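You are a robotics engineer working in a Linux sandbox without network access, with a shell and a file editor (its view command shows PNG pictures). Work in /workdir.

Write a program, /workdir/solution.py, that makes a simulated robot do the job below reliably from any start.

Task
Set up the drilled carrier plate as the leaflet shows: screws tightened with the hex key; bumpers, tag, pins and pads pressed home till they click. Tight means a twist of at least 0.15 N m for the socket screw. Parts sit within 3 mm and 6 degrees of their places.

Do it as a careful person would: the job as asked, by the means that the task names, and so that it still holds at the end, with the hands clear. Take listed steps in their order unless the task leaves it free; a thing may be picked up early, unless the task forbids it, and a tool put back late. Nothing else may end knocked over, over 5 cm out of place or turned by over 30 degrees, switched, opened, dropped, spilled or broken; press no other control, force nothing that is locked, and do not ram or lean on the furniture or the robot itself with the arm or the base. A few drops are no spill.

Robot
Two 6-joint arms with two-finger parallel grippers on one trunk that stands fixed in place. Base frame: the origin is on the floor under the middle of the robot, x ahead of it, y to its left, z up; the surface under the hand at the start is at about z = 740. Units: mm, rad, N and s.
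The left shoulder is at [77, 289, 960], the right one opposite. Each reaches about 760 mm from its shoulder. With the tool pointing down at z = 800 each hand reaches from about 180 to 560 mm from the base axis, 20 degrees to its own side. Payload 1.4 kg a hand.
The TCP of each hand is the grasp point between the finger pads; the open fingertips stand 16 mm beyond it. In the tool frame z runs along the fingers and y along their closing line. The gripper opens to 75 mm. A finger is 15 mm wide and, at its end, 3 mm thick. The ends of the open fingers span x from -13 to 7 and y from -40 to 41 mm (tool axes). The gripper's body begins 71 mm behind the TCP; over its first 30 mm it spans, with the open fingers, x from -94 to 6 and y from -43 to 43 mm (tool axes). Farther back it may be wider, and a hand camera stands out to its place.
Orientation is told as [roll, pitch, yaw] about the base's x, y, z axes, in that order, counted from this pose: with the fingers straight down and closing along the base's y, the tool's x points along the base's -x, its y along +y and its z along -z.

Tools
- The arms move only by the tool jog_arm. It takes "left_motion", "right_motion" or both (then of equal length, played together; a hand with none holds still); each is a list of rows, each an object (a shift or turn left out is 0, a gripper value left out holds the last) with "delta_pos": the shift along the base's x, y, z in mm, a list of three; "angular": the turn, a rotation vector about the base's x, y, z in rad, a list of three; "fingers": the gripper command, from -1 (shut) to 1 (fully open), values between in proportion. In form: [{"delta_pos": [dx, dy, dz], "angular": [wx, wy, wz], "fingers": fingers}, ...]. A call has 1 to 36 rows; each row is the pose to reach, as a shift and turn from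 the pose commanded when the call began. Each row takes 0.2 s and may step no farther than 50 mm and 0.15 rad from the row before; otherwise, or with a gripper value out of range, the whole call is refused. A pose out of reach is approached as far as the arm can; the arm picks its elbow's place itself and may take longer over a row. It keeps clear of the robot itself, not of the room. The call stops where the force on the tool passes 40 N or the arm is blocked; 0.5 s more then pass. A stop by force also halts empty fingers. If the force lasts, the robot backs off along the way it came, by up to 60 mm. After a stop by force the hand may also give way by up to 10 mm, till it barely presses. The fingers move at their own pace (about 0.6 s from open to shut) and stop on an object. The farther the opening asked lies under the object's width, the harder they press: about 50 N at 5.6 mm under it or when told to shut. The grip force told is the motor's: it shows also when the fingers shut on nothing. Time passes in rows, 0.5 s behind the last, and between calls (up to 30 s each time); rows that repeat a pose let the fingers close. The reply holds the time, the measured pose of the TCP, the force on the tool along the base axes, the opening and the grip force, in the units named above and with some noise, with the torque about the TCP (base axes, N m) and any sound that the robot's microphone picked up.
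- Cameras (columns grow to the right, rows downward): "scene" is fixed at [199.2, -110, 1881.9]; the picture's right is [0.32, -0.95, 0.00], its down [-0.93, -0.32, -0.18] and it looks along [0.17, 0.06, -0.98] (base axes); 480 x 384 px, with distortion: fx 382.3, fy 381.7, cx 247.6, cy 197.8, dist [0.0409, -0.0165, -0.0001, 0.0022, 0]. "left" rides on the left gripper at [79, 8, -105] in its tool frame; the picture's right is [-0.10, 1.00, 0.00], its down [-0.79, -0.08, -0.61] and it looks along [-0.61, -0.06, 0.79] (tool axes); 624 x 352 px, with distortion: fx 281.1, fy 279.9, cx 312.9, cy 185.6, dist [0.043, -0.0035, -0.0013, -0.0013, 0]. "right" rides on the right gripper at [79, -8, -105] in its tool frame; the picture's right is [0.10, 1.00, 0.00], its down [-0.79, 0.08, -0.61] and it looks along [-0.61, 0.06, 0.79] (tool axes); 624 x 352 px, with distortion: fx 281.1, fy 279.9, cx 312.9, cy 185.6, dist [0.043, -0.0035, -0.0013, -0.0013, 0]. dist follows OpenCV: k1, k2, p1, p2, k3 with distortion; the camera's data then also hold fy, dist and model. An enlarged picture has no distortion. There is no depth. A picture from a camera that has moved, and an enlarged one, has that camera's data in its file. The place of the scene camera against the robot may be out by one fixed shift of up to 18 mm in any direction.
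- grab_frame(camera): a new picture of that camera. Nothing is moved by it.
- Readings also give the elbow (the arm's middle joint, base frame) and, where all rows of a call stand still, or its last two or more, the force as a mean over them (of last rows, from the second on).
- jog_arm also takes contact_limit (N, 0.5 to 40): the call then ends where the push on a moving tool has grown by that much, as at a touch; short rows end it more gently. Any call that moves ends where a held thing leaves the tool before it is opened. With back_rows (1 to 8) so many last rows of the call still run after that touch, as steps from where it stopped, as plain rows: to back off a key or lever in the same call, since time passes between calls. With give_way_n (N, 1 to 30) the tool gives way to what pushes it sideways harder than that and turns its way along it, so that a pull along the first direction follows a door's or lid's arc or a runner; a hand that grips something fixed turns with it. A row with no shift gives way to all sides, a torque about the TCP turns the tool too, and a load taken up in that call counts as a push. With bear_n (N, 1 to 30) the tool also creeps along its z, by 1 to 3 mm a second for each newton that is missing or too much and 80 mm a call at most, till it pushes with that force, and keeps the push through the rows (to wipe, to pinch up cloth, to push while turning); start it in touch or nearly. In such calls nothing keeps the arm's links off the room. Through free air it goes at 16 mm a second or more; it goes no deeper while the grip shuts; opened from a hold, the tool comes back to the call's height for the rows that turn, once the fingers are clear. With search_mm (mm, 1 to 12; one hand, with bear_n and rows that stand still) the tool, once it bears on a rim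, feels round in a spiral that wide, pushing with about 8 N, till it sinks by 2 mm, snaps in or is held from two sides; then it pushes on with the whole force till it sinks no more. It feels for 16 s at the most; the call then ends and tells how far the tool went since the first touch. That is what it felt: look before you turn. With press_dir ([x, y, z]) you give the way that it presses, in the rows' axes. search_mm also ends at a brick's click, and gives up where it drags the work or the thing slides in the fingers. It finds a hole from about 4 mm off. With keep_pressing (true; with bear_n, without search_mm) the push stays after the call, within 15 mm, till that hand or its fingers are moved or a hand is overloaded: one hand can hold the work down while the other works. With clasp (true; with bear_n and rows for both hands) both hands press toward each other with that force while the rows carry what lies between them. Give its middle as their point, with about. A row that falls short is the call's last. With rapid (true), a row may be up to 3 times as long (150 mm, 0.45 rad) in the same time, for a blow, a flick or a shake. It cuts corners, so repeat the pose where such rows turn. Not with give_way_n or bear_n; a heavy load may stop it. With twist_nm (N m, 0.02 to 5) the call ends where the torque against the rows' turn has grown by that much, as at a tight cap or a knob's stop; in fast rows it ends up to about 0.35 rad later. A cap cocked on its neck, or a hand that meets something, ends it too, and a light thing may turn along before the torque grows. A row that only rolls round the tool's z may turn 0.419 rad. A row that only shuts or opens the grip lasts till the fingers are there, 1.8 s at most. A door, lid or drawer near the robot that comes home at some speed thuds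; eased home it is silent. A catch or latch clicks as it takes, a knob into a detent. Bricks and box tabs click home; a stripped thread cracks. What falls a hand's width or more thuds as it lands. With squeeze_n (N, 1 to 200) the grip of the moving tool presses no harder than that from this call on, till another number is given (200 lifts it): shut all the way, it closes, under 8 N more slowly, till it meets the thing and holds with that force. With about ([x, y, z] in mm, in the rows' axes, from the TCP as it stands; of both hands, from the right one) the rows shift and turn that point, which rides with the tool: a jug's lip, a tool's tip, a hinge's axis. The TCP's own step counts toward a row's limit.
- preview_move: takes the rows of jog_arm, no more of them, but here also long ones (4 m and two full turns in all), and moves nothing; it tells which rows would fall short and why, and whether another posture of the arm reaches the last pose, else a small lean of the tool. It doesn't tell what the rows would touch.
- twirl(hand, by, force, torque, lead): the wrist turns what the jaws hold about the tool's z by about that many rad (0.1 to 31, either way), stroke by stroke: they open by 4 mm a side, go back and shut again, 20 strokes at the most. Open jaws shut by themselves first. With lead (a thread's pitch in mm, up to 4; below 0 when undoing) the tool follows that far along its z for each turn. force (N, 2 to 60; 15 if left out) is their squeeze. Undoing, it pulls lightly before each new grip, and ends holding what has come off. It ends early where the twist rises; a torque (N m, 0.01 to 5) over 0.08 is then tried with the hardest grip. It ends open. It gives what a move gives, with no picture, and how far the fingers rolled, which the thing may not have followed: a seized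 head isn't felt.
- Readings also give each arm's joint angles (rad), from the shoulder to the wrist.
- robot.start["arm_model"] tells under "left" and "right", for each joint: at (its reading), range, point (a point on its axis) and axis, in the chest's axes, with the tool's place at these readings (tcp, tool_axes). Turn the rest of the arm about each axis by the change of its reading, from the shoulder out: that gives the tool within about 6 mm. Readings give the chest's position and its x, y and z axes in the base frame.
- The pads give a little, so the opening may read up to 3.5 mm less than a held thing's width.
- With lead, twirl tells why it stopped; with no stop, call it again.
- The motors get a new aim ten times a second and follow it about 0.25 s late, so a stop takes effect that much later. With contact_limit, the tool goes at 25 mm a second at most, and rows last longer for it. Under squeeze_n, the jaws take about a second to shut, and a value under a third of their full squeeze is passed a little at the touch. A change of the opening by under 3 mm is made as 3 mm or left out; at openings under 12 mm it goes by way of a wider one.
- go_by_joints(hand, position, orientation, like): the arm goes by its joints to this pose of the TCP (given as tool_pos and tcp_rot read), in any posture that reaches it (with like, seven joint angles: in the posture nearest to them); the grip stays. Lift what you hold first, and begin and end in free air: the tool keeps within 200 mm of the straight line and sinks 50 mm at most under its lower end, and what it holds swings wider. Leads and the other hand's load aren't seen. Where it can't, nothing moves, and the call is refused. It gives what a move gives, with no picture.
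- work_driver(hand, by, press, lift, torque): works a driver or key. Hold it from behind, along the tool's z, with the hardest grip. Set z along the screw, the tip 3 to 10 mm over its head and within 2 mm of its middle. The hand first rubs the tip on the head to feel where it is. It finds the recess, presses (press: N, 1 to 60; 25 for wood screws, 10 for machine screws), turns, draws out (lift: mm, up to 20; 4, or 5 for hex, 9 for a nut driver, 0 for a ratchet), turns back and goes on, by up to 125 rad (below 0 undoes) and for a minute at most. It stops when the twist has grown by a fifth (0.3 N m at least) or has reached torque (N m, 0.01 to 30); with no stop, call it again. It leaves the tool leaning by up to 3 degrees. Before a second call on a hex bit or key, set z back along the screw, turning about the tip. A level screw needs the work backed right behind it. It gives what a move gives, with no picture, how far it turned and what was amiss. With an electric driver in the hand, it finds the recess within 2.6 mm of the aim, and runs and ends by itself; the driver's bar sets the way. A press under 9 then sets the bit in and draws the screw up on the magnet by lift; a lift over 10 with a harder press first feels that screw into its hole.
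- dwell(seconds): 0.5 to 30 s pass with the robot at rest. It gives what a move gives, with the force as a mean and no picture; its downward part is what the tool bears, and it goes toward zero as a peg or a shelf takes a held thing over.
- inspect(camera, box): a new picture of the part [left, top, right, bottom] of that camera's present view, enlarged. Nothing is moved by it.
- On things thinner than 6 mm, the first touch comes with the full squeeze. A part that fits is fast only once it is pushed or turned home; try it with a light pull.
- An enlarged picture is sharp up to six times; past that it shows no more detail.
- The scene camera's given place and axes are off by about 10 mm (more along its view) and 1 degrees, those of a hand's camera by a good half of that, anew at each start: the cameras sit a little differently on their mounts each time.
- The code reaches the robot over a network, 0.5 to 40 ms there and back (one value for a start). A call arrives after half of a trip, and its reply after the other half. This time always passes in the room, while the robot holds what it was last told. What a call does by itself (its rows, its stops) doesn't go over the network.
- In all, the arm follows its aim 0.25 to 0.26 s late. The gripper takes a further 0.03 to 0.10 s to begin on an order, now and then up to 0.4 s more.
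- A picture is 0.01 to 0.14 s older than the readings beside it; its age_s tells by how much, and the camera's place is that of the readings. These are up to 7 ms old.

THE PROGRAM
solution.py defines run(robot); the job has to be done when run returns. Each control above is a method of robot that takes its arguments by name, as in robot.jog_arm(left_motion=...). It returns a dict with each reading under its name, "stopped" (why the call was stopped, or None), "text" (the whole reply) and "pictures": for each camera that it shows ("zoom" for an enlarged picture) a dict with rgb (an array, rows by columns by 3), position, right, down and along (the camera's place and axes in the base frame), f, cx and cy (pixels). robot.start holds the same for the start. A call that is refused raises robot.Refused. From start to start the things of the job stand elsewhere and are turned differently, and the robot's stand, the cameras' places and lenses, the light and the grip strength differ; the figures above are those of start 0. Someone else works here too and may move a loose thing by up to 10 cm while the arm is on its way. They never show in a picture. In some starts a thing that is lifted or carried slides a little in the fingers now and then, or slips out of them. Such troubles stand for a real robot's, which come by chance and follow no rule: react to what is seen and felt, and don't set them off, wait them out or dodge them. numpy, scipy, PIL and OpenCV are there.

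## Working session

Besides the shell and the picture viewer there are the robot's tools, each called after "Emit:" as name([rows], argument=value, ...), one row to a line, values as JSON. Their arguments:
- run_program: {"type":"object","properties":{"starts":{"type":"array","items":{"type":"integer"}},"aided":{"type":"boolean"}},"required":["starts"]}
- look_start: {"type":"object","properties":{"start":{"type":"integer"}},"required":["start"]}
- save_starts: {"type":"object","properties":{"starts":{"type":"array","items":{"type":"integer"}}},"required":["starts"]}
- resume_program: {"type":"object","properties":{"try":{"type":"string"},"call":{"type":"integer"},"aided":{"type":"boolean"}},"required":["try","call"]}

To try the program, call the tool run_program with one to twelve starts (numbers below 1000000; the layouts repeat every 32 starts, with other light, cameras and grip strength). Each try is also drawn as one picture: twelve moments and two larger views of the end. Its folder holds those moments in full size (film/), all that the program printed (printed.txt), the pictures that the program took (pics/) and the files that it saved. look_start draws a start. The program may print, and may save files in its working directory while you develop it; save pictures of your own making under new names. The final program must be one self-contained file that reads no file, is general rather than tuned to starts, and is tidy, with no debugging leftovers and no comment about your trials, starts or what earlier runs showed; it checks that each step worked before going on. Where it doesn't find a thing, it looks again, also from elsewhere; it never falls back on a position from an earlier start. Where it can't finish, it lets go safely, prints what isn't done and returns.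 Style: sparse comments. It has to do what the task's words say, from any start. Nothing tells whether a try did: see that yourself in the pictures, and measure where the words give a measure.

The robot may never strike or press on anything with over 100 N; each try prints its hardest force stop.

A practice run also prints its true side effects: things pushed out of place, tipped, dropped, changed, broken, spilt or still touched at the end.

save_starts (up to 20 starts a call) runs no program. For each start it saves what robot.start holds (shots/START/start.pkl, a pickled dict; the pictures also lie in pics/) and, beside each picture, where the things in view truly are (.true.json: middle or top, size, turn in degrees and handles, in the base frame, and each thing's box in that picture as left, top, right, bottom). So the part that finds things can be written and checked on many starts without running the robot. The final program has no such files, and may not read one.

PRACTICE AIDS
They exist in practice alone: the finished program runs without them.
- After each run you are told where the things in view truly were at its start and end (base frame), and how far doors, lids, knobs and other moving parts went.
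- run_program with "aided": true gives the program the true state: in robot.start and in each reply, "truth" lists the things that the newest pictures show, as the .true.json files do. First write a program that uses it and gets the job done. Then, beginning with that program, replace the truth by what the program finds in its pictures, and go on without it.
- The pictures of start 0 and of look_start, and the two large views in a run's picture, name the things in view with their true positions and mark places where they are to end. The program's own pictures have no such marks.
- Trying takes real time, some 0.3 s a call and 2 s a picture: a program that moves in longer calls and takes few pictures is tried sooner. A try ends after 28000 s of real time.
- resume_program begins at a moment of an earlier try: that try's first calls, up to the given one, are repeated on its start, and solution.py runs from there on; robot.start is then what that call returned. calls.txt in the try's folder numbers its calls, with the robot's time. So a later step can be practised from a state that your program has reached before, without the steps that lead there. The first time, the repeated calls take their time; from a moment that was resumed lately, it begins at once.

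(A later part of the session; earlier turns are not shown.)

```bash
cd /workdir; cat src/g_plan.py src/h_moves.py
```

```text
# ---------------------------------------------------------------- room for the hands

class Room:
    """Height maps of all that stands about, widened by growing margins."""
    CELL, CORNER, SIZE = 2.0, np.array([-100.0, -900]), (620, 900)
    WIDENING = (1, 2, 3, 5, 7, 10, 14)

    def __init__(self, world, *without):
        top = np.full(self.SIZE, 1000, np.float32)
        low, high = world.bench.kind.corners.min(0), world.bench.kind.corners.max(0)
        self.fill(top, box(low[0] - 400, high[0], low[1] - 300, high[1] + 55, 0, 150), world.bench.pose, 600)
        self.fill(top, box(low[0] - 400, high[0], low[1] - 45, high[1] + 55, -1, 0), world.bench.pose, 600)
        self.fill(top, box(-100, 170, -450, 450, 0, 870), np.eye(4))
        for base in BASES.values():
            self.fill(top, prism(circle(*base[:2], 70, 8), 0, 1050), np.eye(4))
        for shape, pose in [(PLATE, world.plate)] + [(thing.shape, thing.pose) for thing in world.things if thing not in without]:
            for hull in shape.hulls:
                self.fill(top, hull, pose)
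        maps = []
        for step in range(1, self.WIDENING[-1] + 1):
            top = cv2.dilate(top, cv2.getStructuringElement(cv2.MORPH_CROSS if step % 2 == 0 else cv2.MORPH_RECT, (3, 3)))
            maps += [top] * (step in self.WIDENING)
        self.maps = np.array(maps).ravel()

    def fill(self, top, hull, pose, carve=0):
        P = apply(pose, hull)
        first, last = (np.clip(np.int32((corner[:2] - self.CORNER) // self.CELL + extra), 0, self.SIZE)
                       for corner, extra in ((P.min(0), 0), (P.max(0), 1)))
        x, y = (self.CORNER[i] + self.CELL * (np.arange(first[i], last[i], dtype=np.float32) + 0.5) for i in (0, 1))
        above, below = np.float32(P[:, 2].max()), np.float32(0)
        for a, b, c, d in np.float32(planes(P)):
            z = -d - a * x[:, None] - b * y
            z = z / c if abs(c) > 0.02 else 1e4 * (z - c * np.float32(P[:, 2].mean()) + 0.3)
            above, below = (np.minimum(above, z), below) if c >= -0.02 else (above, np.maximum(below, z))
        patch = top[first[0]:last[0], first[1]:last[1]]
        patch[...] = np.where(above > np.maximum(below, P[:, 2].min()), above if carve else np.maximum(above, patch), patch)

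    def lack(self, tools, cloud, ease=0):
        """How far each tool pose would have to rise for the cloud to be clear; ease asks for more room."""
        points, grade = cloud
        level = np.minimum(np.array([0, 1, 3])[grade] + (0, 1, 2, 4)[ease], len(self.WIDENING) - 1)
        air = np.array([(1.2, 2.5, 6), (1.2, 3.5, 10), (1.2, 5, 15), (18, 20, 24)], np.float32)[ease, grade]
        P = np.float32(tools[:, :3, :3]) @ points.T + np.float32(tools[:, :3, 3:])
        i, j = (np.int32((P[:, k] - self.CORNER[k]) / self.CELL).clip(0, self.SIZE[k] - 1) for k in (0, 1))
        return (self.maps.take((level * self.SIZE[0] + i) * self.SIZE[1] + j) + air - P[:, 2]).max(1, initial=-99)


def make_hand_points():
    hand = make_hand(0)
    fine, coarse = hand.surface(7), hand.surface(20)
    return np.float32(np.vstack([fine[(fine[:, 2] > -25) | (fine[:, 0] > 20)], coarse[(coarse[:, 2] <= -25) & (coarse[:, 0] <= 20)]]))


HAND_POINTS = make_hand_points()


def hand_cloud(arm, width, loaded=False, stroke=0):
    """Points on the hand and on what it holds, each with a grade of how much room it needs."""
    points = HAND_POINTS[(HAND_POINTS[:, 1] != 0) | (HAND_POINTS[:, 2] < -72)]
    inner = HAND_POINTS[(HAND_POINTS[:, 1] == 0) & (HAND_POINTS[:, 2] >= -72)]
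    moving = np.sign(points[:, 1]) * ((points[:, 2] > -61) | (abs(points[:, 1]) == 31))
    points = np.vstack([points + np.outer(moving, EY) * width / 2,
                        *(inner + side * EY * w / 2 for side in (1, -1) for w in {width, width - stroke})])
    grade = np.int32(points[:, 2] < -5) + ((points[:, 2] < -45) & (points[:, 0] < 60))
    points = points * arm.mirror
    if loaded and arm.held:
        points = np.vstack([points, apply(arm.grip, arm.held.kind.cloud)])
    return np.float32(points), np.r_[grade, np.zeros(len(points) - len(grade), int)]


def reach_cost(arm, tools):
    """Infinite where a pose, or the way up from it, is out of reach; else the more, the nearer the joints' limits."""
    slack = joint_slack(arm.rough(tools))
    return np.where((slack > 0.13) & (joint_slack(arm.rough(shift(0, 0, 30) @ tools)) > 0.05), 4 * np.maximum(0.42 - slack, 0), np.inf)


def pose_costs(arm, room, tools, widths, spare):
    """The cost of each tool pose (grasp by turn) with the fingers open by so much more than the grasp's width."""
    costs = reach_cost(arm, tools)
    for width in np.unique(widths):
        cloud = hand_cloud(arm, min(width + spare, 75), stroke=spare)
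        left = np.isfinite(costs) & (widths == width)[:, None]
        for ease, penalty in enumerate((np.inf, 1.2, 0.4)):
            tight = room.lack(tools[left], cloud, ease) > 0
            costs[left] += np.where(tight, penalty, 0)
            left[left] = ~tight
    return costs


# ---------------------------------------------------------------- grasps and routes

FINGER_FACE = planes(np.array([(6, 16), (-6.5, 16), (7, -71), (-92, -71), (-88, -48), (-32, -14)]))
# For each kind, where it can be held: the width there, the zone along its axis, and heights within the zone.
ZONES = {SCREW: ((13, 25, 33, (28.5, 30.5, 33)), (7.8, 0, 25, (4, 9, 15))),
         TAG: ((28, 10, 22, (13, 16, 19, 20.5)), (8, 0, 10, (0, 2))),
         BUMPER: ((28, 0, 18, (5, 7.5, 10, 13, 15.5)),),
         PAD: ((24, 0, 14, (4, 7.3, 9, 10.6, 12.5)),),
         THIN_PIN: ((20, 14.5, 54, (22, 34, 46)), (12, 55, 80, (66,))),
         THICK_PIN: ((24, 14.5, 54, (22, 34, 46)), (16, 55, 80, (66,))),
         SHORT_POST: ((20, 14.5, 44, (20, 29, 39)), (11.8, 1, 14.5, (5,))),
         TALL_POST: ((20, 14.5, 64, (23, 40, 56)),),
         GUIDE: ((50, 0, 18, (5, 7.5, 10, 12.5, 15)), (42, 0, 18, (7.3, 8.8, 10.2))),
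         KEY: ((72, KEY_LENGTH - 22, KEY_LENGTH, (KEY_LENGTH - 11,)), (16, KEY_LENGTH - 22, KEY_LENGTH, (KEY_LENGTH - 11,)))}


def off_finger(P):
    return (P[:, ::2] @ FINGER_FACE[:, :2].T + FINGER_FACE[:, 2]).max(1)


class Leg:
    """A stretch of a thing's route, in one hand. The grasp is the tool's pose in the thing's frame."""

    def __init__(self, arm, grasp, width, cost, take=None, before=None, leave=None, aloft=False):
        self.arm, self.grasp, self.width, self.cost = arm, grasp, width, cost
        self.take, self.before, self.leave, self.aloft = take, before, leave, aloft

    def chain(self):
        return (self.before.chain() if self.before else []) + [self]


@functools.lru_cache
def grasps(kind):
    found, points = [], kind.shape.surface(2.5)
    for zone, (width, z0, z1, heights) in enumerate(ZONES[kind]):
        across = zone and not kind.round
        ahead = 8 * EX * (kind is GUIDE and not across)
        axis = np.outer(np.arange(z0 + 0.25, z1, 0.5), EZ) + ahead
        for height, lean, depth in itertools.product(heights, np.radians([*range(-180, 180, 15), 38, 50, 55]), (10, 13, 15.5) if kind is SCREW else (10,)):
            R = rz(across * np.pi / 2) @ ry(-lean) @ DOWN
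            grasp = frame(R, height * EZ + ahead - depth * R[:, 2])
            touch = 0.5 * np.sum(off_finger(apply(inv(grasp), axis)) < -0.3)
            body = apply(inv(grasp), points)
            if touch < 5 or body[:, 2].min() < -55 or (off_finger(body[abs(body[:, 1]) > width / 2 + 0.3]) < 1.8).any():
                continue
            if kind is GUIDE and across and height - 6 * np.cos(lean) - 6 * abs(np.sin(lean)) > 2.4:
                continue
            found.append(Leg(None, grasp, width, 0.12 * max(0, 14 - touch) * kind.round + 0.015 * abs(height - kind.shape.middle[2]) +
                             0.1 * (depth - 10) + (1.5 if across and kind is GUIDE else 0.3 * zone)))
    return found


def spins(count):
    return np.array([frame(rz(a)) for a in np.arange(count) * 2 * np.pi / count])


def stack(legs):
    return np.array([leg.grasp for leg in legs]), np.array([leg.width for leg in legs]), np.array([leg.cost for leg in legs])


def stances(arm, room, kind, pose, legs, spare, exact=False):
    """For each leg, the cheapest tool pose at a thing in this pose, and its cost; exact keeps the grasp unturned."""
    grasp, widths, _ = stack(legs)
    tools = pose @ spins(24) @ grasp[:, None] if kind.round else pose @ grasp[:, None]
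    if not kind.round and not exact:
        turned = np.diag([-1, -1, 1, 1]) @ grasp
        turned[:, 0, 3] += 16 * (kind is GUIDE) * (widths == 50)
        tools = np.concatenate([tools, pose @ turned[:, None]], 1)
    costs = pose_costs(arm, room, tools, widths, spare)
    costs += 1.6 * (1 + tools[..., 2, 2]) + 4 * np.maximum(-tools[..., 2, 0] - 0.55, 0) + 0.25 * (1 + tools[..., 0, 0])
    if abs(pose[2, 2]) < 0.9:
        costs += 6 * abs(tools[..., 2, 1])
    best = costs.argmin(1)
    return tools[np.arange(len(legs)), best], costs.min(1)


def pickups(arms, room, kind, pose, before=None, leave=None, cost=0):
    found = []
    for arm in arms:
        for option, tool, extra in zip(grasps(kind), *stances(arm, room, kind, pose, grasps(kind), 9)):
            if np.isfinite(extra):
                grasp = option.grasp if kind.round else inv(pose) @ tool
                found.append(Leg(arm, grasp, option.width, cost + option.cost + extra, tool, before, leave))
    return found


def setdowns(room, kind, pose, legs, overshoot=0):
    """The legs that can put the thing in this pose, each as (cost, leg, tool pose)."""
    found = []
    for arm in dict.fromkeys(leg.arm for leg in legs):
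        own = [leg for leg in legs if leg.arm is arm]
        tools, costs = stances(arm, room, kind, shift(0, 0, -overshoot) @ pose, own, 7, True)
        found += [(leg.cost + extra, leg, tool) for leg, tool, extra in zip(own, shift(0, 0, overshoot) @ tools, costs)]
    return sorted((option for option in found if np.isfinite(option[0])), key=lambda option: option[0])


def resting_poses(world, room, kind, tilts):
    """Poses in which the thing can rest, at these tilts, on free spots between the arms."""
    spots, radius = np.mgrid[240:560:10, -260:261:10, 0:1].reshape(3, -1).T * 1.0, kind.shape.radius
    floors = world.floor(spots[:, None] + np.c_[circle(0, 0, radius + 6, 8), np.zeros(8)])
    spots[:, 2] = floors[:, 0]
    rings = np.vstack([prism(circle(0, 0, r, 12), 2, 2)[::2] for r in (0.4 * radius, radius)])
    free = room.lack(np.array([shift(spot) for spot in spots]), (np.float32(rings), np.full(24, 2)), 1) < 10
    spots, poses = spots[free & (np.ptp(floors, axis=1) == 0) & (world.inside(spots) > radius + 15)], []
    for _ in range(5):
        if len(spots):
            spot = spots[np.argmin(norm(spots[:, :2] - (370, 0), axis=1))]
            spots = spots[norm(spots - spot, axis=1) > 60]
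            for tilt in tilts:
                lift = -((kind.corners - kind.shape.middle) @ ry(tilt)[2]).min()
                poses += [shift(spot + lift * EZ) @ spin @ frame(ry(tilt)) @ shift(-kind.shape.middle)
                          for spin in spins(1 if kind.round and np.sin(tilt) < 0.01 else 8)]
    return poses


def relays(world, arms, room, kind, legs):
    """The legs that follow from setting the thing down on a free spot."""
    return [further for pose in resting_poses(world, room, kind, [0]) for cost, leg, tool in setdowns(room, kind, pose, legs)[:1]
            for further in pickups(arms, room, kind, pose, leg, tool, cost + 2)]


def meetings(kind):
    """Poses between the arms in which a thing can change hands, by direction of its axis and turn about it."""
    k = np.arange(40) + 0.5
    axes = [frame(rz(2.4 * i) @ ry(np.arccos(1 - i / 20))) for i in k]
    return np.array([shift(x, 0, z) @ R @ spins(8) @ shift(-kind.shape.middle * EZ) for x, z in ((340, 1000), (430, 960)) for R in axes])


def meeting_costs(arm, room, poses, legs):
    tools = poses @ stack(legs)[0][:, None, None]
    slack = np.minimum(joint_slack(arm.rough(tools)), joint_slack(arm.rough(tools @ shift(0, 0, -45))) + 0.1)
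    wrist = (tools @ (-44, 0, -166, 1))[..., :3]
    good = (slack > 0.25) & (wrist[..., 1] * np.sign(arm.base[1]) > 45) & (wrist[..., 2] > 930) & (wrist[..., 0] > 200)
    good &= (tools @ (90, 0, -120, 1))[..., 2] > 890
    looks_up = 0.79 * tools[..., 2, 2] - 0.61 * tools[..., 2, 0]
    return np.float32(np.where(good, 2 * np.maximum(0.6 - slack, 0) + 0.8 * (1 + looks_up), np.inf))


def handovers(arms, room, kind, legs, options):
    """The legs that follow from passing the thing to the other hand, which takes it by one of the options."""
    poses, found = meetings(kind), []
    for giver, taker in (arms, arms[::-1]):
        given = sorted((leg for leg in legs if leg.arm is giver), key=lambda leg: leg.cost)[:40]
        if not given or not options[taker]:
            continue
        give, take = meeting_costs(giver, room, poses, given), meeting_costs(taker, room, poses, options[taker])
        turns = np.arange(0, 8, 1 if kind.round else 4)
        for option, costs in zip(options[taker], take):
            total = give[:, None] + np.stack([np.roll(costs, -turn, 1) for turn in turns])
            cheapest = total.min((2, 3)) + stack(given)[2][:, None]
            best = None
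            for g, t in zip(*np.unravel_index(np.argsort(cheapest, axis=None), cheapest.shape)):
                if cheapest[g, t] >= (best[0] if best else np.inf):
                    break
                apart = hands_apart(given[g], taker, option, turns[t])
                cost = cheapest[g, t] + 0.3 * max(0, 9 - apart)
                if apart > 3 and (not best or cost < best[0]):
                    best = cost, g, t
            if best:
                cost, g, t = best
                pose = poses[np.unravel_index(total[g, t].argmin(), costs.shape)]
                grasp = spins(8)[turns[t]] @ option.grasp
                found.append(Leg(taker, grasp, option.width, cost + option.cost + 3, pose @ grasp, given[g], pose @ given[g].grasp, True))
    return found


def hands_apart(first, taker, second, turn):
    """The clearance between two hands on one thing, each part way open."""
    relative = inv(first.grasp) @ frame(rz(turn * np.pi / 4)) @ second.grasp
    if norm(relative[:3, 3]) < 9:
        return 0
    least = np.inf
    for a, b, M, arm in ((first, second, relative, taker), (second, first, inv(relative), first.arm)):
        for spare in (0, 9):
            least = min(least, make_hand(a.width + 9 - spare).distance(apply(M, sparse_cloud(arm, b.width + spare)) * arm.mirror * (1, -1, 1)).min())
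            if least < 3:
                return least
    return least


@functools.lru_cache(50)
def sparse_cloud(arm, width):
    points = hand_cloud(arm, width)[0]
    return points[np.unique(points // np.where(points[:, 2:] > -5, 1, np.where(points[:, 2:] > -45, 9, 30)), axis=0, return_index=True)[1]]


def plan_route(world, arms, thing, seats):
    """The cheapest way to bring the thing into one of the seats: its legs, the seat, and the last tool pose."""
    kind, room = thing.kind, Room(world, thing)
    held = [Leg(arm, inv(arm.grip), arm.span, 0) for arm in arms if arm.held is thing]
    legs, ends = held or pickups(arms, room, kind, thing.pose), []
    for depth in range(3):
        for seat in seats:
            ends += [(cost + 3.5 * angle(tool[:3, 2], -EZ) ** 3, leg.chain(), seat, tool)
                     for cost, leg, tool in setdowns(room, kind, seat.pose, legs, 0 if legs is held else 2.5)]
        best = min(ends, key=lambda end: end[0], default=None)
        if depth == 2 or best and (depth or best[0] < 3.8):
            return best
        further = relays(world, arms, room, kind, legs) if legs and kind in (GUIDE, BUMPER, PAD) and depth < 2 else []
        if not further and depth < 2:
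            options = {}
            for arm in arms:
                own = [Leg(arm, option.grasp, option.width, option.cost) for option in grasps(kind)]
                options[arm] = [leg for seat in seats for _, leg, _ in setdowns(room, kind, seat.pose, own, 2.5)[:14]]
                options[arm] += [leg for leg in own if depth == 0 and round(12 * angle(leg.grasp[:3, 2], EZ) / np.pi) % 3 == 0]
            further = handovers(arms, room, kind, legs, options)
        legs = further


class Seat:
    """Where a part belongs: its pose there, how far above that it first meets its counterpart, and the seat it rests on."""

    def __init__(self, world, name, kind, x, y, z, entry, yaw=0.0, under=None):
        self.world, self.name, self.kind, self.entry, self.under = world, name, kind, entry, under
        self.local, self.thing = frame(rz(yaw), (x, y, z)), None
        self.clicked = self.done = self.tight = False
        self.landmarks = Shape().add_shape(PLATE, np.eye(4)).add_shape(under.kind.shape, under.local) if under else PLATE

    @property
    def root(self):
        return self.world.plate

    @property
    def pose(self):
        return self.root @ self.local


class KeyStand(Seat):
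    """The key's place in its block."""

    def __init__(self, world, key):
        local = inv(world.all(BLOCK)[0].pose) @ key.pose
        super().__init__(world, 'the key block', KEY, 0, 0, BLOCK.height - KEY.stub, KEY.stub, heading(local[:3, 0]))
        self.landmarks = BLOCK.shape

    @property
    def root(self):
        return self.world.all(BLOCK)[0].pose


def make_steps(world):
    """The leaflet's steps, each a list of seats."""
    def hole(name, kind, depth):
        return Seat(world, name, kind, *HOLES[name][:2], -depth, depth)

    guides = [Seat(world, name, GUIDE, 0, side * 124, 0, 11, side * np.pi / 2) for name, side in (('left', 1), ('right', -1))]
    posts = [hole(name, kind, 14.5) for name, kind in (('D', SHORT_POST), ('E', SHORT_POST), ('A', TALL_POST), ('C', TALL_POST))]
    return [guides,
            [Seat(world, guide.name, SCREW, *HOLES[guide.name][:2], -0.5, 17.5, under=guide) for guide in guides],
            [hole('tag', TAG, 10)] + [Seat(world, f'corner {i + 1}', BUMPER, x, y, 0, 13) for i, (x, y) in enumerate(STUDS)],
            [hole('thin', THIN_PIN, 14.5), hole('thick', THICK_PIN, 14.5)],
            posts,
            [Seat(world, post.name, PAD, *post.local[:2, 3], post.kind.height - 22.5, 8, under=post) for post in posts]]


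# ---------------------------------------------------------------- moving about and looking round

def parked(arm):
    return arm.solve(arm.aimed(270, 1010, 0.6 * np.sign(arm.base[1]), 0))


def is_parked(arm):
    return abs(arm.goal - parked(arm)).max() < 0.1


def perch(arm, room, cloud, M, extra):
    """Poses that lead up from M until the hand is clear of everything, and then so many steps up and inward."""
    path = [M]
    while len(path) < 40:
        clear = room.lack(M[None], cloud, 3)[0] <= 0
        if clear and not extra:
            break
        extra -= clear
        inward = unit((arm.base - M[:3, 3]) * (1, 1, 0))
        for pull in range(8 * (clear or len(path) > 8), 60, 4):
            up = shift(10 * EZ + pull * inward) @ M
            if joint_slack(arm.rough(up)) > 0.08 and room.lack(up[None], cloud)[0] <= max(0, room.lack(M[None], cloud)[0]):
                break
        else:
            break
        M = up
        path.append(M)
    return path


def hand_distance(tools, cloud, other):
    """How near the cloud comes, in any of these tool poses, to the other hand and what it holds."""
    P = np.vstack([apply(inv(other.pose()) @ M, cloud[0][::3]) for M in tools])
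    least = other.hand().distance(P * other.mirror).min()
    return min(least, other.held.shape.distance(apply(inv(other.grip), P)).min()) if other.held else least


def free_path(arm, room, cloud, start, end, other=None):
    """Joint angles for a way between two poses that keeps clear of the room, and of the other hand if given."""
    def clear(a, b):
        poses = np.array([arm.pose(q) for q in np.linspace(a, b, int(abs(a - b).max() / 0.05) + 3)])
        lack = room.lack(poses, cloud, 3)
        return lack.max() <= max(-8, lack[0], lack[-1]) and (not other or hand_distance(poses, cloud, other) >= apart)

    apart = other and min(25, 0.7 * hand_distance([start, end], cloud, other))
    for extra in (0,) if other else (2, 5, 9, 14):
        up, down = ([arm.solve(M) for M in perch(arm, room, cloud, pose, extra)] for pose in (start, end))
        middle = arm.solve(arm.aimed(300, 1000, (up[-1][0] + down[-1][0]) / 2, 0.1, (up[-1][5] + down[-1][5]) / -2))
        if clear(up[-1], down[-1]):
            return up[1:] + down[::-1]
        if extra > 2 and clear(up[-1], middle) and clear(middle, down[-1]):
            return up[1:] + [middle] + down[::-1]
    rng = np.random.default_rng(0)
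    for spread in np.linspace(0.1, 0.6, 80):
        middle = np.where(rng.random(6) < 0.5, up[-1], down[-1]) + spread * rng.standard_normal(6) * (0.6, 0.5, 0.5, 1, 1, 1)
        if joint_slack(middle) > 0.1 and clear(up[-1], middle) and clear(middle, down[-1]):
            return up[1:] + [middle] + down[::-1]
    raise Trouble('there is no free way for the arm')


class Worker:
    """Both arms, and what they know of the bench."""

    def __init__(self, robot):
        self.link = Link(robot)
        self.arms = [Arm(self.link, name) for name in BASES]
        self.world, self.rng = None, np.random.default_rng(0)

    def other(self, arm):
        return self.arms[arm is self.arms[0]]

    def travel(self, arm, M, width=None, alone=True):
        other = self.other(arm)
        if alone:
            self.park(other)
        arm.local = np.eye(4) if gap(arm.pose(arm.goal), M)[0] > 120 else arm.local
        cloud = hand_cloud(arm, max(arm.width(), width or 0), True)
        path = free_path(arm, Room(self.world, arm.held, other.held), cloud, arm.pose(arm.goal), M, None if is_parked(other) else other)
        arm.follow(path, width=width, step=35 if arm.held else 42, rest=2)

    def park(self, arm):
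        if not is_parked(arm):
            self.travel(arm, arm.pose(parked(arm)), alone=False)

    def calibration_poses(self, arm, plate):
        options = []
        for _ in range(400):
            spot = apply(plate, (0, self.rng.uniform(-90, 90), 0))
            tilt, side, roll = self.rng.uniform((-0.3, -0.3, -1.2), (0.7, 0.3, 1.2))
            M = arm.viewing(spot, rz(heading(spot - arm.base)) @ ry(-tilt) @ rx(side) @ rz(roll) @ DOWN, self.rng.uniform(250, 330))
            if (joint_slack(arm.rough(M)) > 0.2 and 900 < M[2, 3] < 990 and 250 < M[0, 3] < plate[0, 3] + 30
                    and M[1, 3] * np.sign(arm.base[1]) > -130 and (M @ arm.eye)[0, 3] > 200):
                options.append(arm.rough(M))
        options = np.array(options).reshape(-1, 6)
        picks = [np.median(options, axis=0)]
        for _ in range(min(7, len(options))):
            picks.append(options[np.min([norm((options - q) * (1.5, 1, 1, 1, 1, 0.6), axis=1) for q in picks], axis=0).argmax()])
        return picks[1:]

    def survey(self):
        """Look over the bench, calibrate on the plate, and find the things."""
        views = []
        for arm in self.arms:
            arm.follow([parked(arm)], rest=2, width=75)
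        for arm in self.arms:
            own, sure = [], arm.find_fingers()
            for radius, z, tilt, bearings in ((290, 950, -0.28, (0.5, 0.05, -0.4, -0.85)), (430, 950, 0.12, (-0.8, -0.4, 0, 0.4))):
                for bearing in bearings:
                    arm.follow([arm.solve(arm.aimed(radius, z, bearing * np.sign(arm.base[1]), tilt))], rest=2, step=45)
                    sure = sure or arm.find_fingers()
                    own.append(arm.look())
            for view in own:
                arm.place(view)
            arm.wood, found = find_wood(own), find_plate(own)
            if not found or not sure:
                arm.follow([parked(arm)])
                raise Trouble(f'the {arm.name} camera does not find the plate or its own fingers')
            poses = self.calibration_poses(arm, level(found.pose, PLATE_TOP))
            while poses:
                arm.follow([poses.pop(int(np.argmin([abs(q - arm.goal).max() for q in poses])))], rest=2, step=45)
                own.append(arm.look())
            arm.follow([parked(arm)], step=45)
            arm.match_readings(own)
            views += own
        self.world = World(learn_arms(self.arms, views), views)
        self.stock_take(views)

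    def look_at(self, spot, earlier=(), arms=None):
        """A picture of the spot from well above the things, from a side that the earlier views lack."""
        room, options = Room(self.world), []
        sides = [unit(view.pose[:3, 3] - spot) for view in earlier if norm(view.pose[:3, 3] - spot) < 330]
        for arm in arms or self.arms:
            if arm.held is None:
                draws = self.rng.uniform((-0.6, -0.4, -1.6, 200, -0.4), (0.5, 0.4, 1.6, 380, 0.1), (300, 5))
                tools = np.array([arm.viewing(spot, rz(heading(spot - arm.base)) @ ry(-tilt) @ rx(side) @ rz(roll) @ DOWN, far, (0, up, 1))
                                  for tilt, side, roll, far, up in draws])
                good = (joint_slack(arm.rough(tools)) > 0.2) & (tools[:, 2, 3] > 880) & (tools[:, 1, 3] * np.sign(arm.base[1]) > -130)
                good[good] = room.lack(tools[good], hand_cloud(arm, 75), 3) < -15
                for M, far in zip(tools[good], draws[good, 3]):
                    side = unit((M @ arm.eye)[:3, 3] - spot)
                    cost = far / 150 - 2 * side[2] - 1.5 * min([0.6] + [angle(side, old) for old in sides]) + 0.25 * abs(arm.rough(M) - arm.goal).max()
                    options.append((cost, arm, M))
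        if not options:
            return []
        _, arm, M = min(options, key=lambda option: option[0])
        self.travel(arm, M, 75)
        return [arm.look()]

    def look_round(self, views, count):
        """More pictures, of the stretches of the bench that the views show least."""
        world, grid = self.world, self.world.grid(25)[1:, 1:].reshape(-1, 3) + 15 * EZ
        grid = grid[(grid[:, 0] > 190) & (np.min([norm((grid - base)[:, :2], axis=1) for base in BASES.values()], axis=0) < 760)]
        for thing in world.all(LEAFLET):
            at = apply(inv(thing.pose), grid)
            grid = grid[(at[:, 0] < -100) | (abs(at[:, 1]) > 230)]
        seen = sum((world.coverage(view, grid) for view in views), np.zeros(len(grid)))
        near = np.exp(-(norm(grid[:, None] - grid, axis=2) / 90) ** 2)
        for _ in range(count):
            i = np.argmax(near @ np.exp(-seen))
            new = self.look_at(grid[i], views)
            seen += 0.3 * near[i] + sum(world.coverage(view, grid) for view in new)
            views += new

    def stock_take(self, views):
        """Find every thing, looking again where one is missing or unsure."""
        world = self.world
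        self.look_round(views, 5)
        for attempt in range(3):
            world.find_missing(views)
            unsure = [thing for thing in world.things if thing.fill < 0.66 - 0.12 * attempt and not thing.home]
            if attempt == 2 or not unsure and not world.missing():
                break
            for thing in sorted(unsure, key=lambda thing: thing.middle()[1])[:8]:
                views += self.look_at(thing.middle(), views)
                world.things.remove(thing)
            self.look_round(views, 5 if len(world.missing()) > len(unsure) else 0)
        for arm in self.arms:
            self.park(arm)
        return views
```

```bash
cd /workdir; cat src/i_hands.py src/j_fit.py
```

```text
# ---------------------------------------------------------------- picking up, passing on and setting down

SQUEEZE = {BUMPER: 25, PAD: 25}


class Gone(Trouble):
    """A thing is not where it was thought to be."""

    def __init__(self, thing):
        super().__init__(f'the {thing.kind.name} is not where it was')
        self.thing = thing


def widened(points, margin):
    return np.vstack([points + margin * e for e in (EX, -EX, EY, -EY)])


def around(thing, pose, margin):
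    return widened(apply(pose, thing.kind.corners), margin)


def colour_fill(world, view, kind, pose):
    """From -1 to 1: how much of the thing's outline shows its colour."""
    middles, normals = kind.painted.skin
    facing = np.maximum(normals @ unit(apply(inv(pose), view.pose[:3, 3]) - kind.shape.middle), 0)
    votes = Evidence(world, [view], kind.colour, []).read(0, apply(pose, middles))
    return facing @ votes / (facing @ (votes != 0) + 0.1 * facing.sum())


class Handler(Worker):
    def opening(self, arm, room, tool, width):
        """The widest useful opening for which there is room."""
        for spare in (20, 14):
            if room.lack(tool[None], hand_cloud(arm, min(75, width + spare)), 1)[0] <= 0:
                return min(75, width + spare)
        return min(75, width + 9)

    def examine(self, arm, thing, doubt):
        """Measure a resting thing from close by; the arm's own height error is learnt with it."""
        view, old = arm.look(around(thing, thing.pose, 6 + 2 * doubt)), thing.middle()
        turn = 1e-3 if thing.kind.round and abs(thing.pose[2, 2]) > 0.999 else 0.03 * doubt
        found = fit(thing.shape, thing.pose, [(view, view.pose)], [doubt, doubt, 0.5 * doubt, 0.006, 0.006, turn], shift(old),
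                    self.world.blockers(thing), colour=thing.kind.colour)
        fill, middle = colour_fill(self.world, view, thing.kind, found.pose), apply(found.pose, thing.shape.middle)
        note('view', view, 'examine', thing.kind.name, found.pose)
        note('examine', thing.kind.name, found.score, fill, found.count, middle - old)
        if found.score < 0.3 or fill < -0.1:
            raise Gone(thing)
        thing.pose = frame(rz(rotvec(found.pose @ inv(thing.pose))[2]), (*middle[:2], old[2])) @ shift(-old) @ thing.pose
        arm.local, thing.fill = shift(0, 0, old[2] - middle[2]) @ arm.local, 1

    def grip(self, arm, thing, leg, opening):
        """Shut the fingers on the thing."""
        tool = arm.pose()
        arm.fingers(0, SQUEEZE.get(thing.kind, 200))
        note('closed', arm.width(), leg.width, self.link.reply[arm.name + '_finger_force'], untwist(inv(tool) @ arm.pose()) * (1, 1, 1, 57, 57, 57))
        if not leg.width - (7 if thing.kind in SQUEEZE else 4) < arm.width() < leg.width + 2.5:
            arm.fingers(opening)
            return False
        arm.held, arm.grip, arm.span = thing, inv(tool) @ thing.pose, leg.width
        return True

    def let_go(self, arm, spare=8):
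        arm.held = None
        arm.fingers(min(75, arm.span + spare))

    def take_hold(self, thing, leg):
        """Come down on a resting thing, looking on the way, and grip it; returns the pose just above."""
        arm, grasp = leg.arm, inv(thing.pose) @ leg.take
        opening = self.opening(arm, Room(self.world, thing), leg.take, leg.width)
        way = perch(arm, Room(self.world), hand_cloud(arm, opening), leg.take, 0)
        above = shift(way[min(2, len(way) - 1)][:3, 3] - leg.take[:3, 3])
        self.travel(arm, way[-1], opening)
        self.examine(arm, thing, 3.0)
        arm.line(above @ thing.pose @ grasp, step=12)
        for _ in range(3):
            self.examine(arm, thing, 1.2)
            arm.settle(above @ thing.pose @ grasp, 0.4 * (opening - leg.width), (0, 0, 10), 4)
            arm.line(thing.pose @ grasp, step=10)
            if (arm.pose() - thing.pose @ grasp)[2, 3] < 5:
                arm.settle(thing.pose @ grasp, 0.8, (0, 0, 10), 4)
                note('miss', untwist(inv(thing.pose @ grasp) @ arm.pose()) * (1, 1, 1, 57, 57, 57))
                if self.grip(arm, thing, leg, opening):
                    return above @ thing.pose @ grasp
            note('held up', (arm.pose() - thing.pose @ grasp)[2, 3])
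            arm.line(above @ thing.pose @ grasp, step=10)
        raise Gone(thing)

    def pick(self, thing, leg):
        leg.arm.line(self.take_hold(thing, leg), step=10)
        self.check_grip(leg.arm)

    def fit_held(self, arm, views, doubt, others=()):
        """Measure how the thing sits in the fingers."""
        thing, view = arm.held, views[-1]
        for wider in (1, 3):
            found = fit(thing.shape, view.tool @ arm.grip, [(v, view.pose) for v in views], wider * doubt * np.array([1, 0.4, 1, 0.008, 0.04, 0.008]),
                        view.tool @ shift(0, 0, 8), lambda view: [(view.hand, view.tool, 0.8), *others], colour=thing.kind.colour)
            note('held', thing.kind.name, found.score, found.count, untwist(shift(0, 0, -8) @ inv(view.tool) @ found.pose @ inv(arm.grip) @ shift(0, 0, 8)) * (1, 1, 1, 57, 57, 57))
            if found.score > 0.42 - 0.04 * wider:
                arm.grip = inv(view.tool) @ found.pose
                note('view', view, 'held', thing.kind.name, found.pose)
                return True
        note('view', view, 'not held', thing.kind.name, found.pose)
        return False

    def check_grip(self, arm):
        if arm.has_lost():
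            raise Trouble(f'the {arm.held.kind.name} slipped out')
        return self.fit_held(arm, [arm.look(around(arm.held, arm.pose() @ arm.grip, 8))], 1.5)

    def hand_over(self, thing, leg):
        giver, taker, opening = leg.before.arm, leg.arm, leg.width + 12
        self.travel(giver, leg.leave)
        self.check_grip(giver)
        thing.pose = giver.pose() @ giver.grip
        spin = inv(thing.pose) @ leg.take @ inv(leg.grasp)
        grasp = frame(rz(np.arctan2(spin[1, 0] - spin[0, 1], spin[0, 0] + spin[1, 1]) * thing.kind.round)) @ leg.grasp
        self.travel(taker, thing.pose @ grasp @ shift(0, 0, -45), opening, alone=False)
        for doubt, back in ((3.0, 18), (1.2, 0)):
            thing.pose = giver.pose() @ giver.grip
            view = taker.look(around(thing, thing.pose, 6 + 2 * doubt))
            found = fit(thing.shape, thing.pose, [(view, view.pose)], [doubt] * 3 + [0.01 * doubt] * 3, shift(thing.middle()),
                        lambda view: [(view.hand, view.tool, 1), (giver.hand(), giver.pose(), 1.5)], colour=thing.kind.colour)
            note('view', view, 'offered', thing.kind.name, found.pose)
            note('offered', found.score, found.count, apply(found.pose, thing.shape.middle) - thing.middle(), 'apart', hand_distance([taker.pose()], hand_cloud(taker, opening), giver))
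            if found.score > 0.3:
                taker.local = thing.pose @ inv(found.pose) @ taker.local
            taker.line(thing.pose @ grasp @ shift(0, 0, -back), step=10)
        thing.pose = giver.pose() @ giver.grip
        taker.settle(thing.pose @ grasp, 0.8, (0, 0, 10), 4)
        note('miss', untwist(inv(thing.pose @ grasp) @ taker.pose()) * (1, 1, 1, 57, 57, 57))
        note('view', taker.look(), 'meeting', thing.kind.name, thing.pose)
        gripped = self.grip(taker, thing, leg, opening)
        if gripped:
            self.let_go(giver, 10)
        free = giver if gripped else taker
        free.line(free.pose(free.goal) @ shift(0, 0, -45), step=12)
        self.park(free)
        if not gripped:
            raise Trouble(f'the other hand missed the {thing.kind.name}')
        self.check_grip(taker)

    def aim(self, arm, pose, tool, rise=0.0):
        """The tool pose, turned like the given one, that holds the part so far above the pose."""
        if arm.held.kind.round:
            spin = inv(pose) @ tool @ arm.grip
            pose = pose @ frame(rz(np.arctan2(spin[1, 0] - spin[0, 1], spin[0, 0] + spin[1, 1])))
        return shift(0, 0, rise) @ pose @ inv(arm.grip)

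    def rise(self, arm, height=22):
        start = arm.pose(arm.goal)
        arm.line(perch(arm, Room(self.world, arm.held), hand_cloud(arm, arm.width(), True), start, 3)[:1 + round(height / 10)][-1], step=10)

    def set_down(self, arm, pose, tool):
        thing = arm.held
        self.travel(arm, self.aim(arm, pose, tool, 20))
        self.check_grip(arm)
        pose = self.aim(arm, pose, tool) @ arm.grip
        arm.line(self.aim(arm, pose, tool, -3), step=5, learn=0)
        miss = untwist(inv(shift(pose[:3, 3])) @ arm.pose() @ arm.grip @ inv(frame(pose[:3, :3])))
        thing.pose = frame(rz(miss[5]) @ pose[:3, :3], pose[:3, 3] + miss[:3] * (1, 1, 0))
        self.let_go(arm)
        self.rise(arm)


# ---------------------------------------------------------------- fitting the parts

CLICKING = (BUMPER, TAG, THIN_PIN, THICK_PIN, PAD)


class Astray(Trouble):
    """The plate or the key block is not where it was thought to be."""


class Fitter(Handler):
    def align(self, arm, seat, views, doubt, hidden=()):
        """Correct the arm's pose by what the views show around this seat."""
        spot, others = apply(seat.pose, (0, 0, seat.entry)), self.world.blockers(arm.held, seat.under and seat.under.thing)
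        found = fit(seat.landmarks, seat.root, [(view, view.pose) for view in views], [doubt] * 3 + [0.004 * doubt] * 3, shift(spot),
                    lambda view: [b for b in others(view) if b[1] is not seat.root] + [(shape, view.tool @ M, 0.8) for shape, M in hidden])
        note('plate', found.score, found.count, untwist(shift(-spot) @ found.pose @ inv(seat.root) @ shift(spot)) * (1, 1, 1, 57, 57, 57))
        if found.score > 0.35:
            arm.local = seat.root @ inv(found.pose) @ arm.local
            for view in views:
                arm.place(view)
        return found.score > 0.35

    def sight(self, arm, seat, doubt):
        """Measure the held part, and the things around its seat, from where the hand is."""
        thing, spot = arm.held, apply(seat.pose, (0, 0, seat.entry))
        if arm.has_lost():
            raise Trouble(f'the {thing.kind.name} slipped out')
        foot = apply(arm.pose() @ arm.grip, thing.kind.cloud[thing.kind.cloud[:, 2] < 42])
        views = [arm.look(), arm.look(np.vstack([widened(foot, 6), spot + box(-16, 16, -16, 16, -6, 0)]))]
        self.fit_held(arm, views if thing.kind.height > 42 else views[1:], 0.5 * doubt, self.world.blockers(thing)(views[0])[1:])
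        good = self.align(arm, seat, views, doubt, [(thing.shape, arm.grip)])
        note('view', views[0], 'wide', 'plate', self.world.plate)
        return good

    def offset(self, arm, seat):
        return apply(inv(seat.pose) @ arm.pose(), arm.grip[:3, 3])

    def push(self, arm, seat, tool, force):
        """Press the held part down with this force; returns its height over the seat."""
        arm.bear(self.aim(arm, seat.pose, tool, max(self.offset(arm, seat)[2], 0)), -force * EZ, arm.grip[:3, 3])
        note('push', force, self.offset(arm, seat), np.degrees((inv(seat.pose) @ arm.pose() @ arm.grip)[:2, 2]), 'F', np.array(self.link.reply[arm.name + '_wrist_force']), arm.width())
        return self.offset(arm, seat)[2]

    def enter(self, arm, seat, tool):
        """Bring the held part over its seat and get it started there."""
        room = Room(self.world, arm.held)
        self.travel(arm, self.aim(arm, seat.pose, tool, seat.entry + 14))
        if not (self.sight(arm, seat, 2.0) or self.sight(arm, seat, 5.0)):
            raise Astray(f'{seat.name} is not seen')
        for dx, dy in ((0, 0), (0, 0), (1.2, 0), (-1.2, 0), (0, 1.2), (0, -1.2)):
            nudge, deepest = shift(rz(heading(tool[:3, 0])) @ (dx, dy, 0)), self.aim(arm, seat.pose, tool, seat.entry - 4)
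            if joint_slack(arm.rough(deepest)) < 0.03 or room.lack(deepest[None], hand_cloud(arm, arm.span))[0] > 1:
                raise Trouble(f'the {seat.kind.name} has turned in the fingers')
            arm.line(nudge @ self.aim(arm, seat.pose, tool, seat.entry + 3.5), step=8)
            self.sight(arm, seat, 1.0)
            note('hover', self.offset(arm, seat))
            hover = nudge @ self.aim(arm, seat.pose, tool, seat.entry + 3.5)
            arm.settle(hover, 0.8, arm.grip[:3, 3], 3)
            note('settled', self.offset(arm, seat))
            arm.line(shift(0, 0, -6) @ hover, step=3, learn=0)
            note('touch', self.offset(arm, seat))
            if any(self.push(arm, seat, tool, force) < seat.entry - 3 for force in (2, 4, 7)):
                return
            self.sight(arm, seat, 1.0)
            x, y, z = self.offset(arm, seat)
            note('seen', x, y, z)
            if z < seat.entry - 1.5 or z < seat.entry - 0.4 and np.hypot(x, y) < 0.6:
                return
            self.push(arm, seat, tool, 0)
            arm.line(self.aim(arm, seat.pose, tool, seat.entry + 9), step=8)
        raise Trouble(f'the {seat.kind.name} does not go in at {seat.name}')

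    def press(self, arm, seat, tool):
        """Push the started part home, till it clicks if it is of that sort, and leave it there."""
        seat.thing, self.link.heard = arm.held, ''
        with contextlib.suppress(Stopped):
            for force in (8, 12, 16, 20, 24, 30) if seat.kind in CLICKING else (3, 6, 12):
                height = self.push(arm, seat, tool, force)
                if 'snap' in self.link.heard or height < 1 and seat.kind not in CLICKING:
                    break
        height = self.offset(arm, seat)[2]
        note('pressed', force, self.link.heard, self.offset(arm, seat))
        seat.clicked |= 'snap' in self.link.heard
        seat.thing.pose, seat.thing.home = seat.pose @ shift(0, 0, height * (height > 1.5 and not seat.clicked)), True
        with contextlib.suppress(Stopped):
            self.push(arm, seat, tool, 0)
        self.let_go(arm)
        self.rise(arm)

    def seen_height(self, arm, seat):
        """Look how far the part stands above its seat."""
        thing = seat.thing
        views = [arm.look(), arm.look(around(thing, thing.pose, 12))]
        self.align(arm, seat, views, 1.0)
        found = max((fit(thing.shape, pose, [(views[1], views[1].pose)], [0.4, 0.4, 2.5, 0.02, 0.02, 1e-3], shift(thing.middle()),
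                         self.world.blockers(thing), colour=thing.kind.colour)
                     for pose in (seat.pose, seat.pose @ shift(0, 0, 0.7 * seat.entry))), key=lambda found: found.score)
        fill, height = colour_fill(self.world, views[1], thing.kind, found.pose), apply(inv(seat.pose), found.pose[:3, 3])[2]
        note('view', views[1], 'seated', thing.kind.name, found.pose)
        note('seated', found.score, found.count, fill, untwist(inv(seat.pose) @ found.pose) * (1, 1, 1, 57, 57, 57))
        if (found.score < 0.3 or fill < -0.1) and not seat.clicked:
            seat.thing = None
            raise Gone(thing)
        return height if found.score >= 0.3 else 0

    def confirm(self, seat, arm=None):
        """Check that the part is home; if it is not, take it by a better hold and press again."""
        thing = seat.thing
        for attempt in range(4):
            if arm:
                height = self.seen_height(arm, seat)
                thing.pose = seat.pose @ shift(0, 0, height * (height > 1))
                if height < 2 if seat.clicked else height < 1.2 and (seat.kind not in CLICKING or attempt > 2):
                    thing.pose, seat.done = seat.pose, True
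                    return
            legs = pickups(self.arms, Room(self.world, thing), thing.kind, shift(0, 0, -2.5) @ seat.pose)
            if not legs or attempt == 3:
                break
            leg = min(legs, key=lambda leg: leg.cost + 8 * angle(leg.take[:3, 2], -EZ) ** 2 - 0.3 * attempt * leg.take[2, 3])
            arm, leg.take = leg.arm, thing.pose @ inv(seat.pose) @ shift(0, 0, 2.5) @ leg.take
            note('again', arm.name, np.degrees(angle(leg.take[:3, 2], -EZ)))
            self.take_hold(thing, leg)
            self.press(arm, seat, leg.take)
        raise Trouble(f'the {seat.kind.name} at {seat.name} is not home')
```

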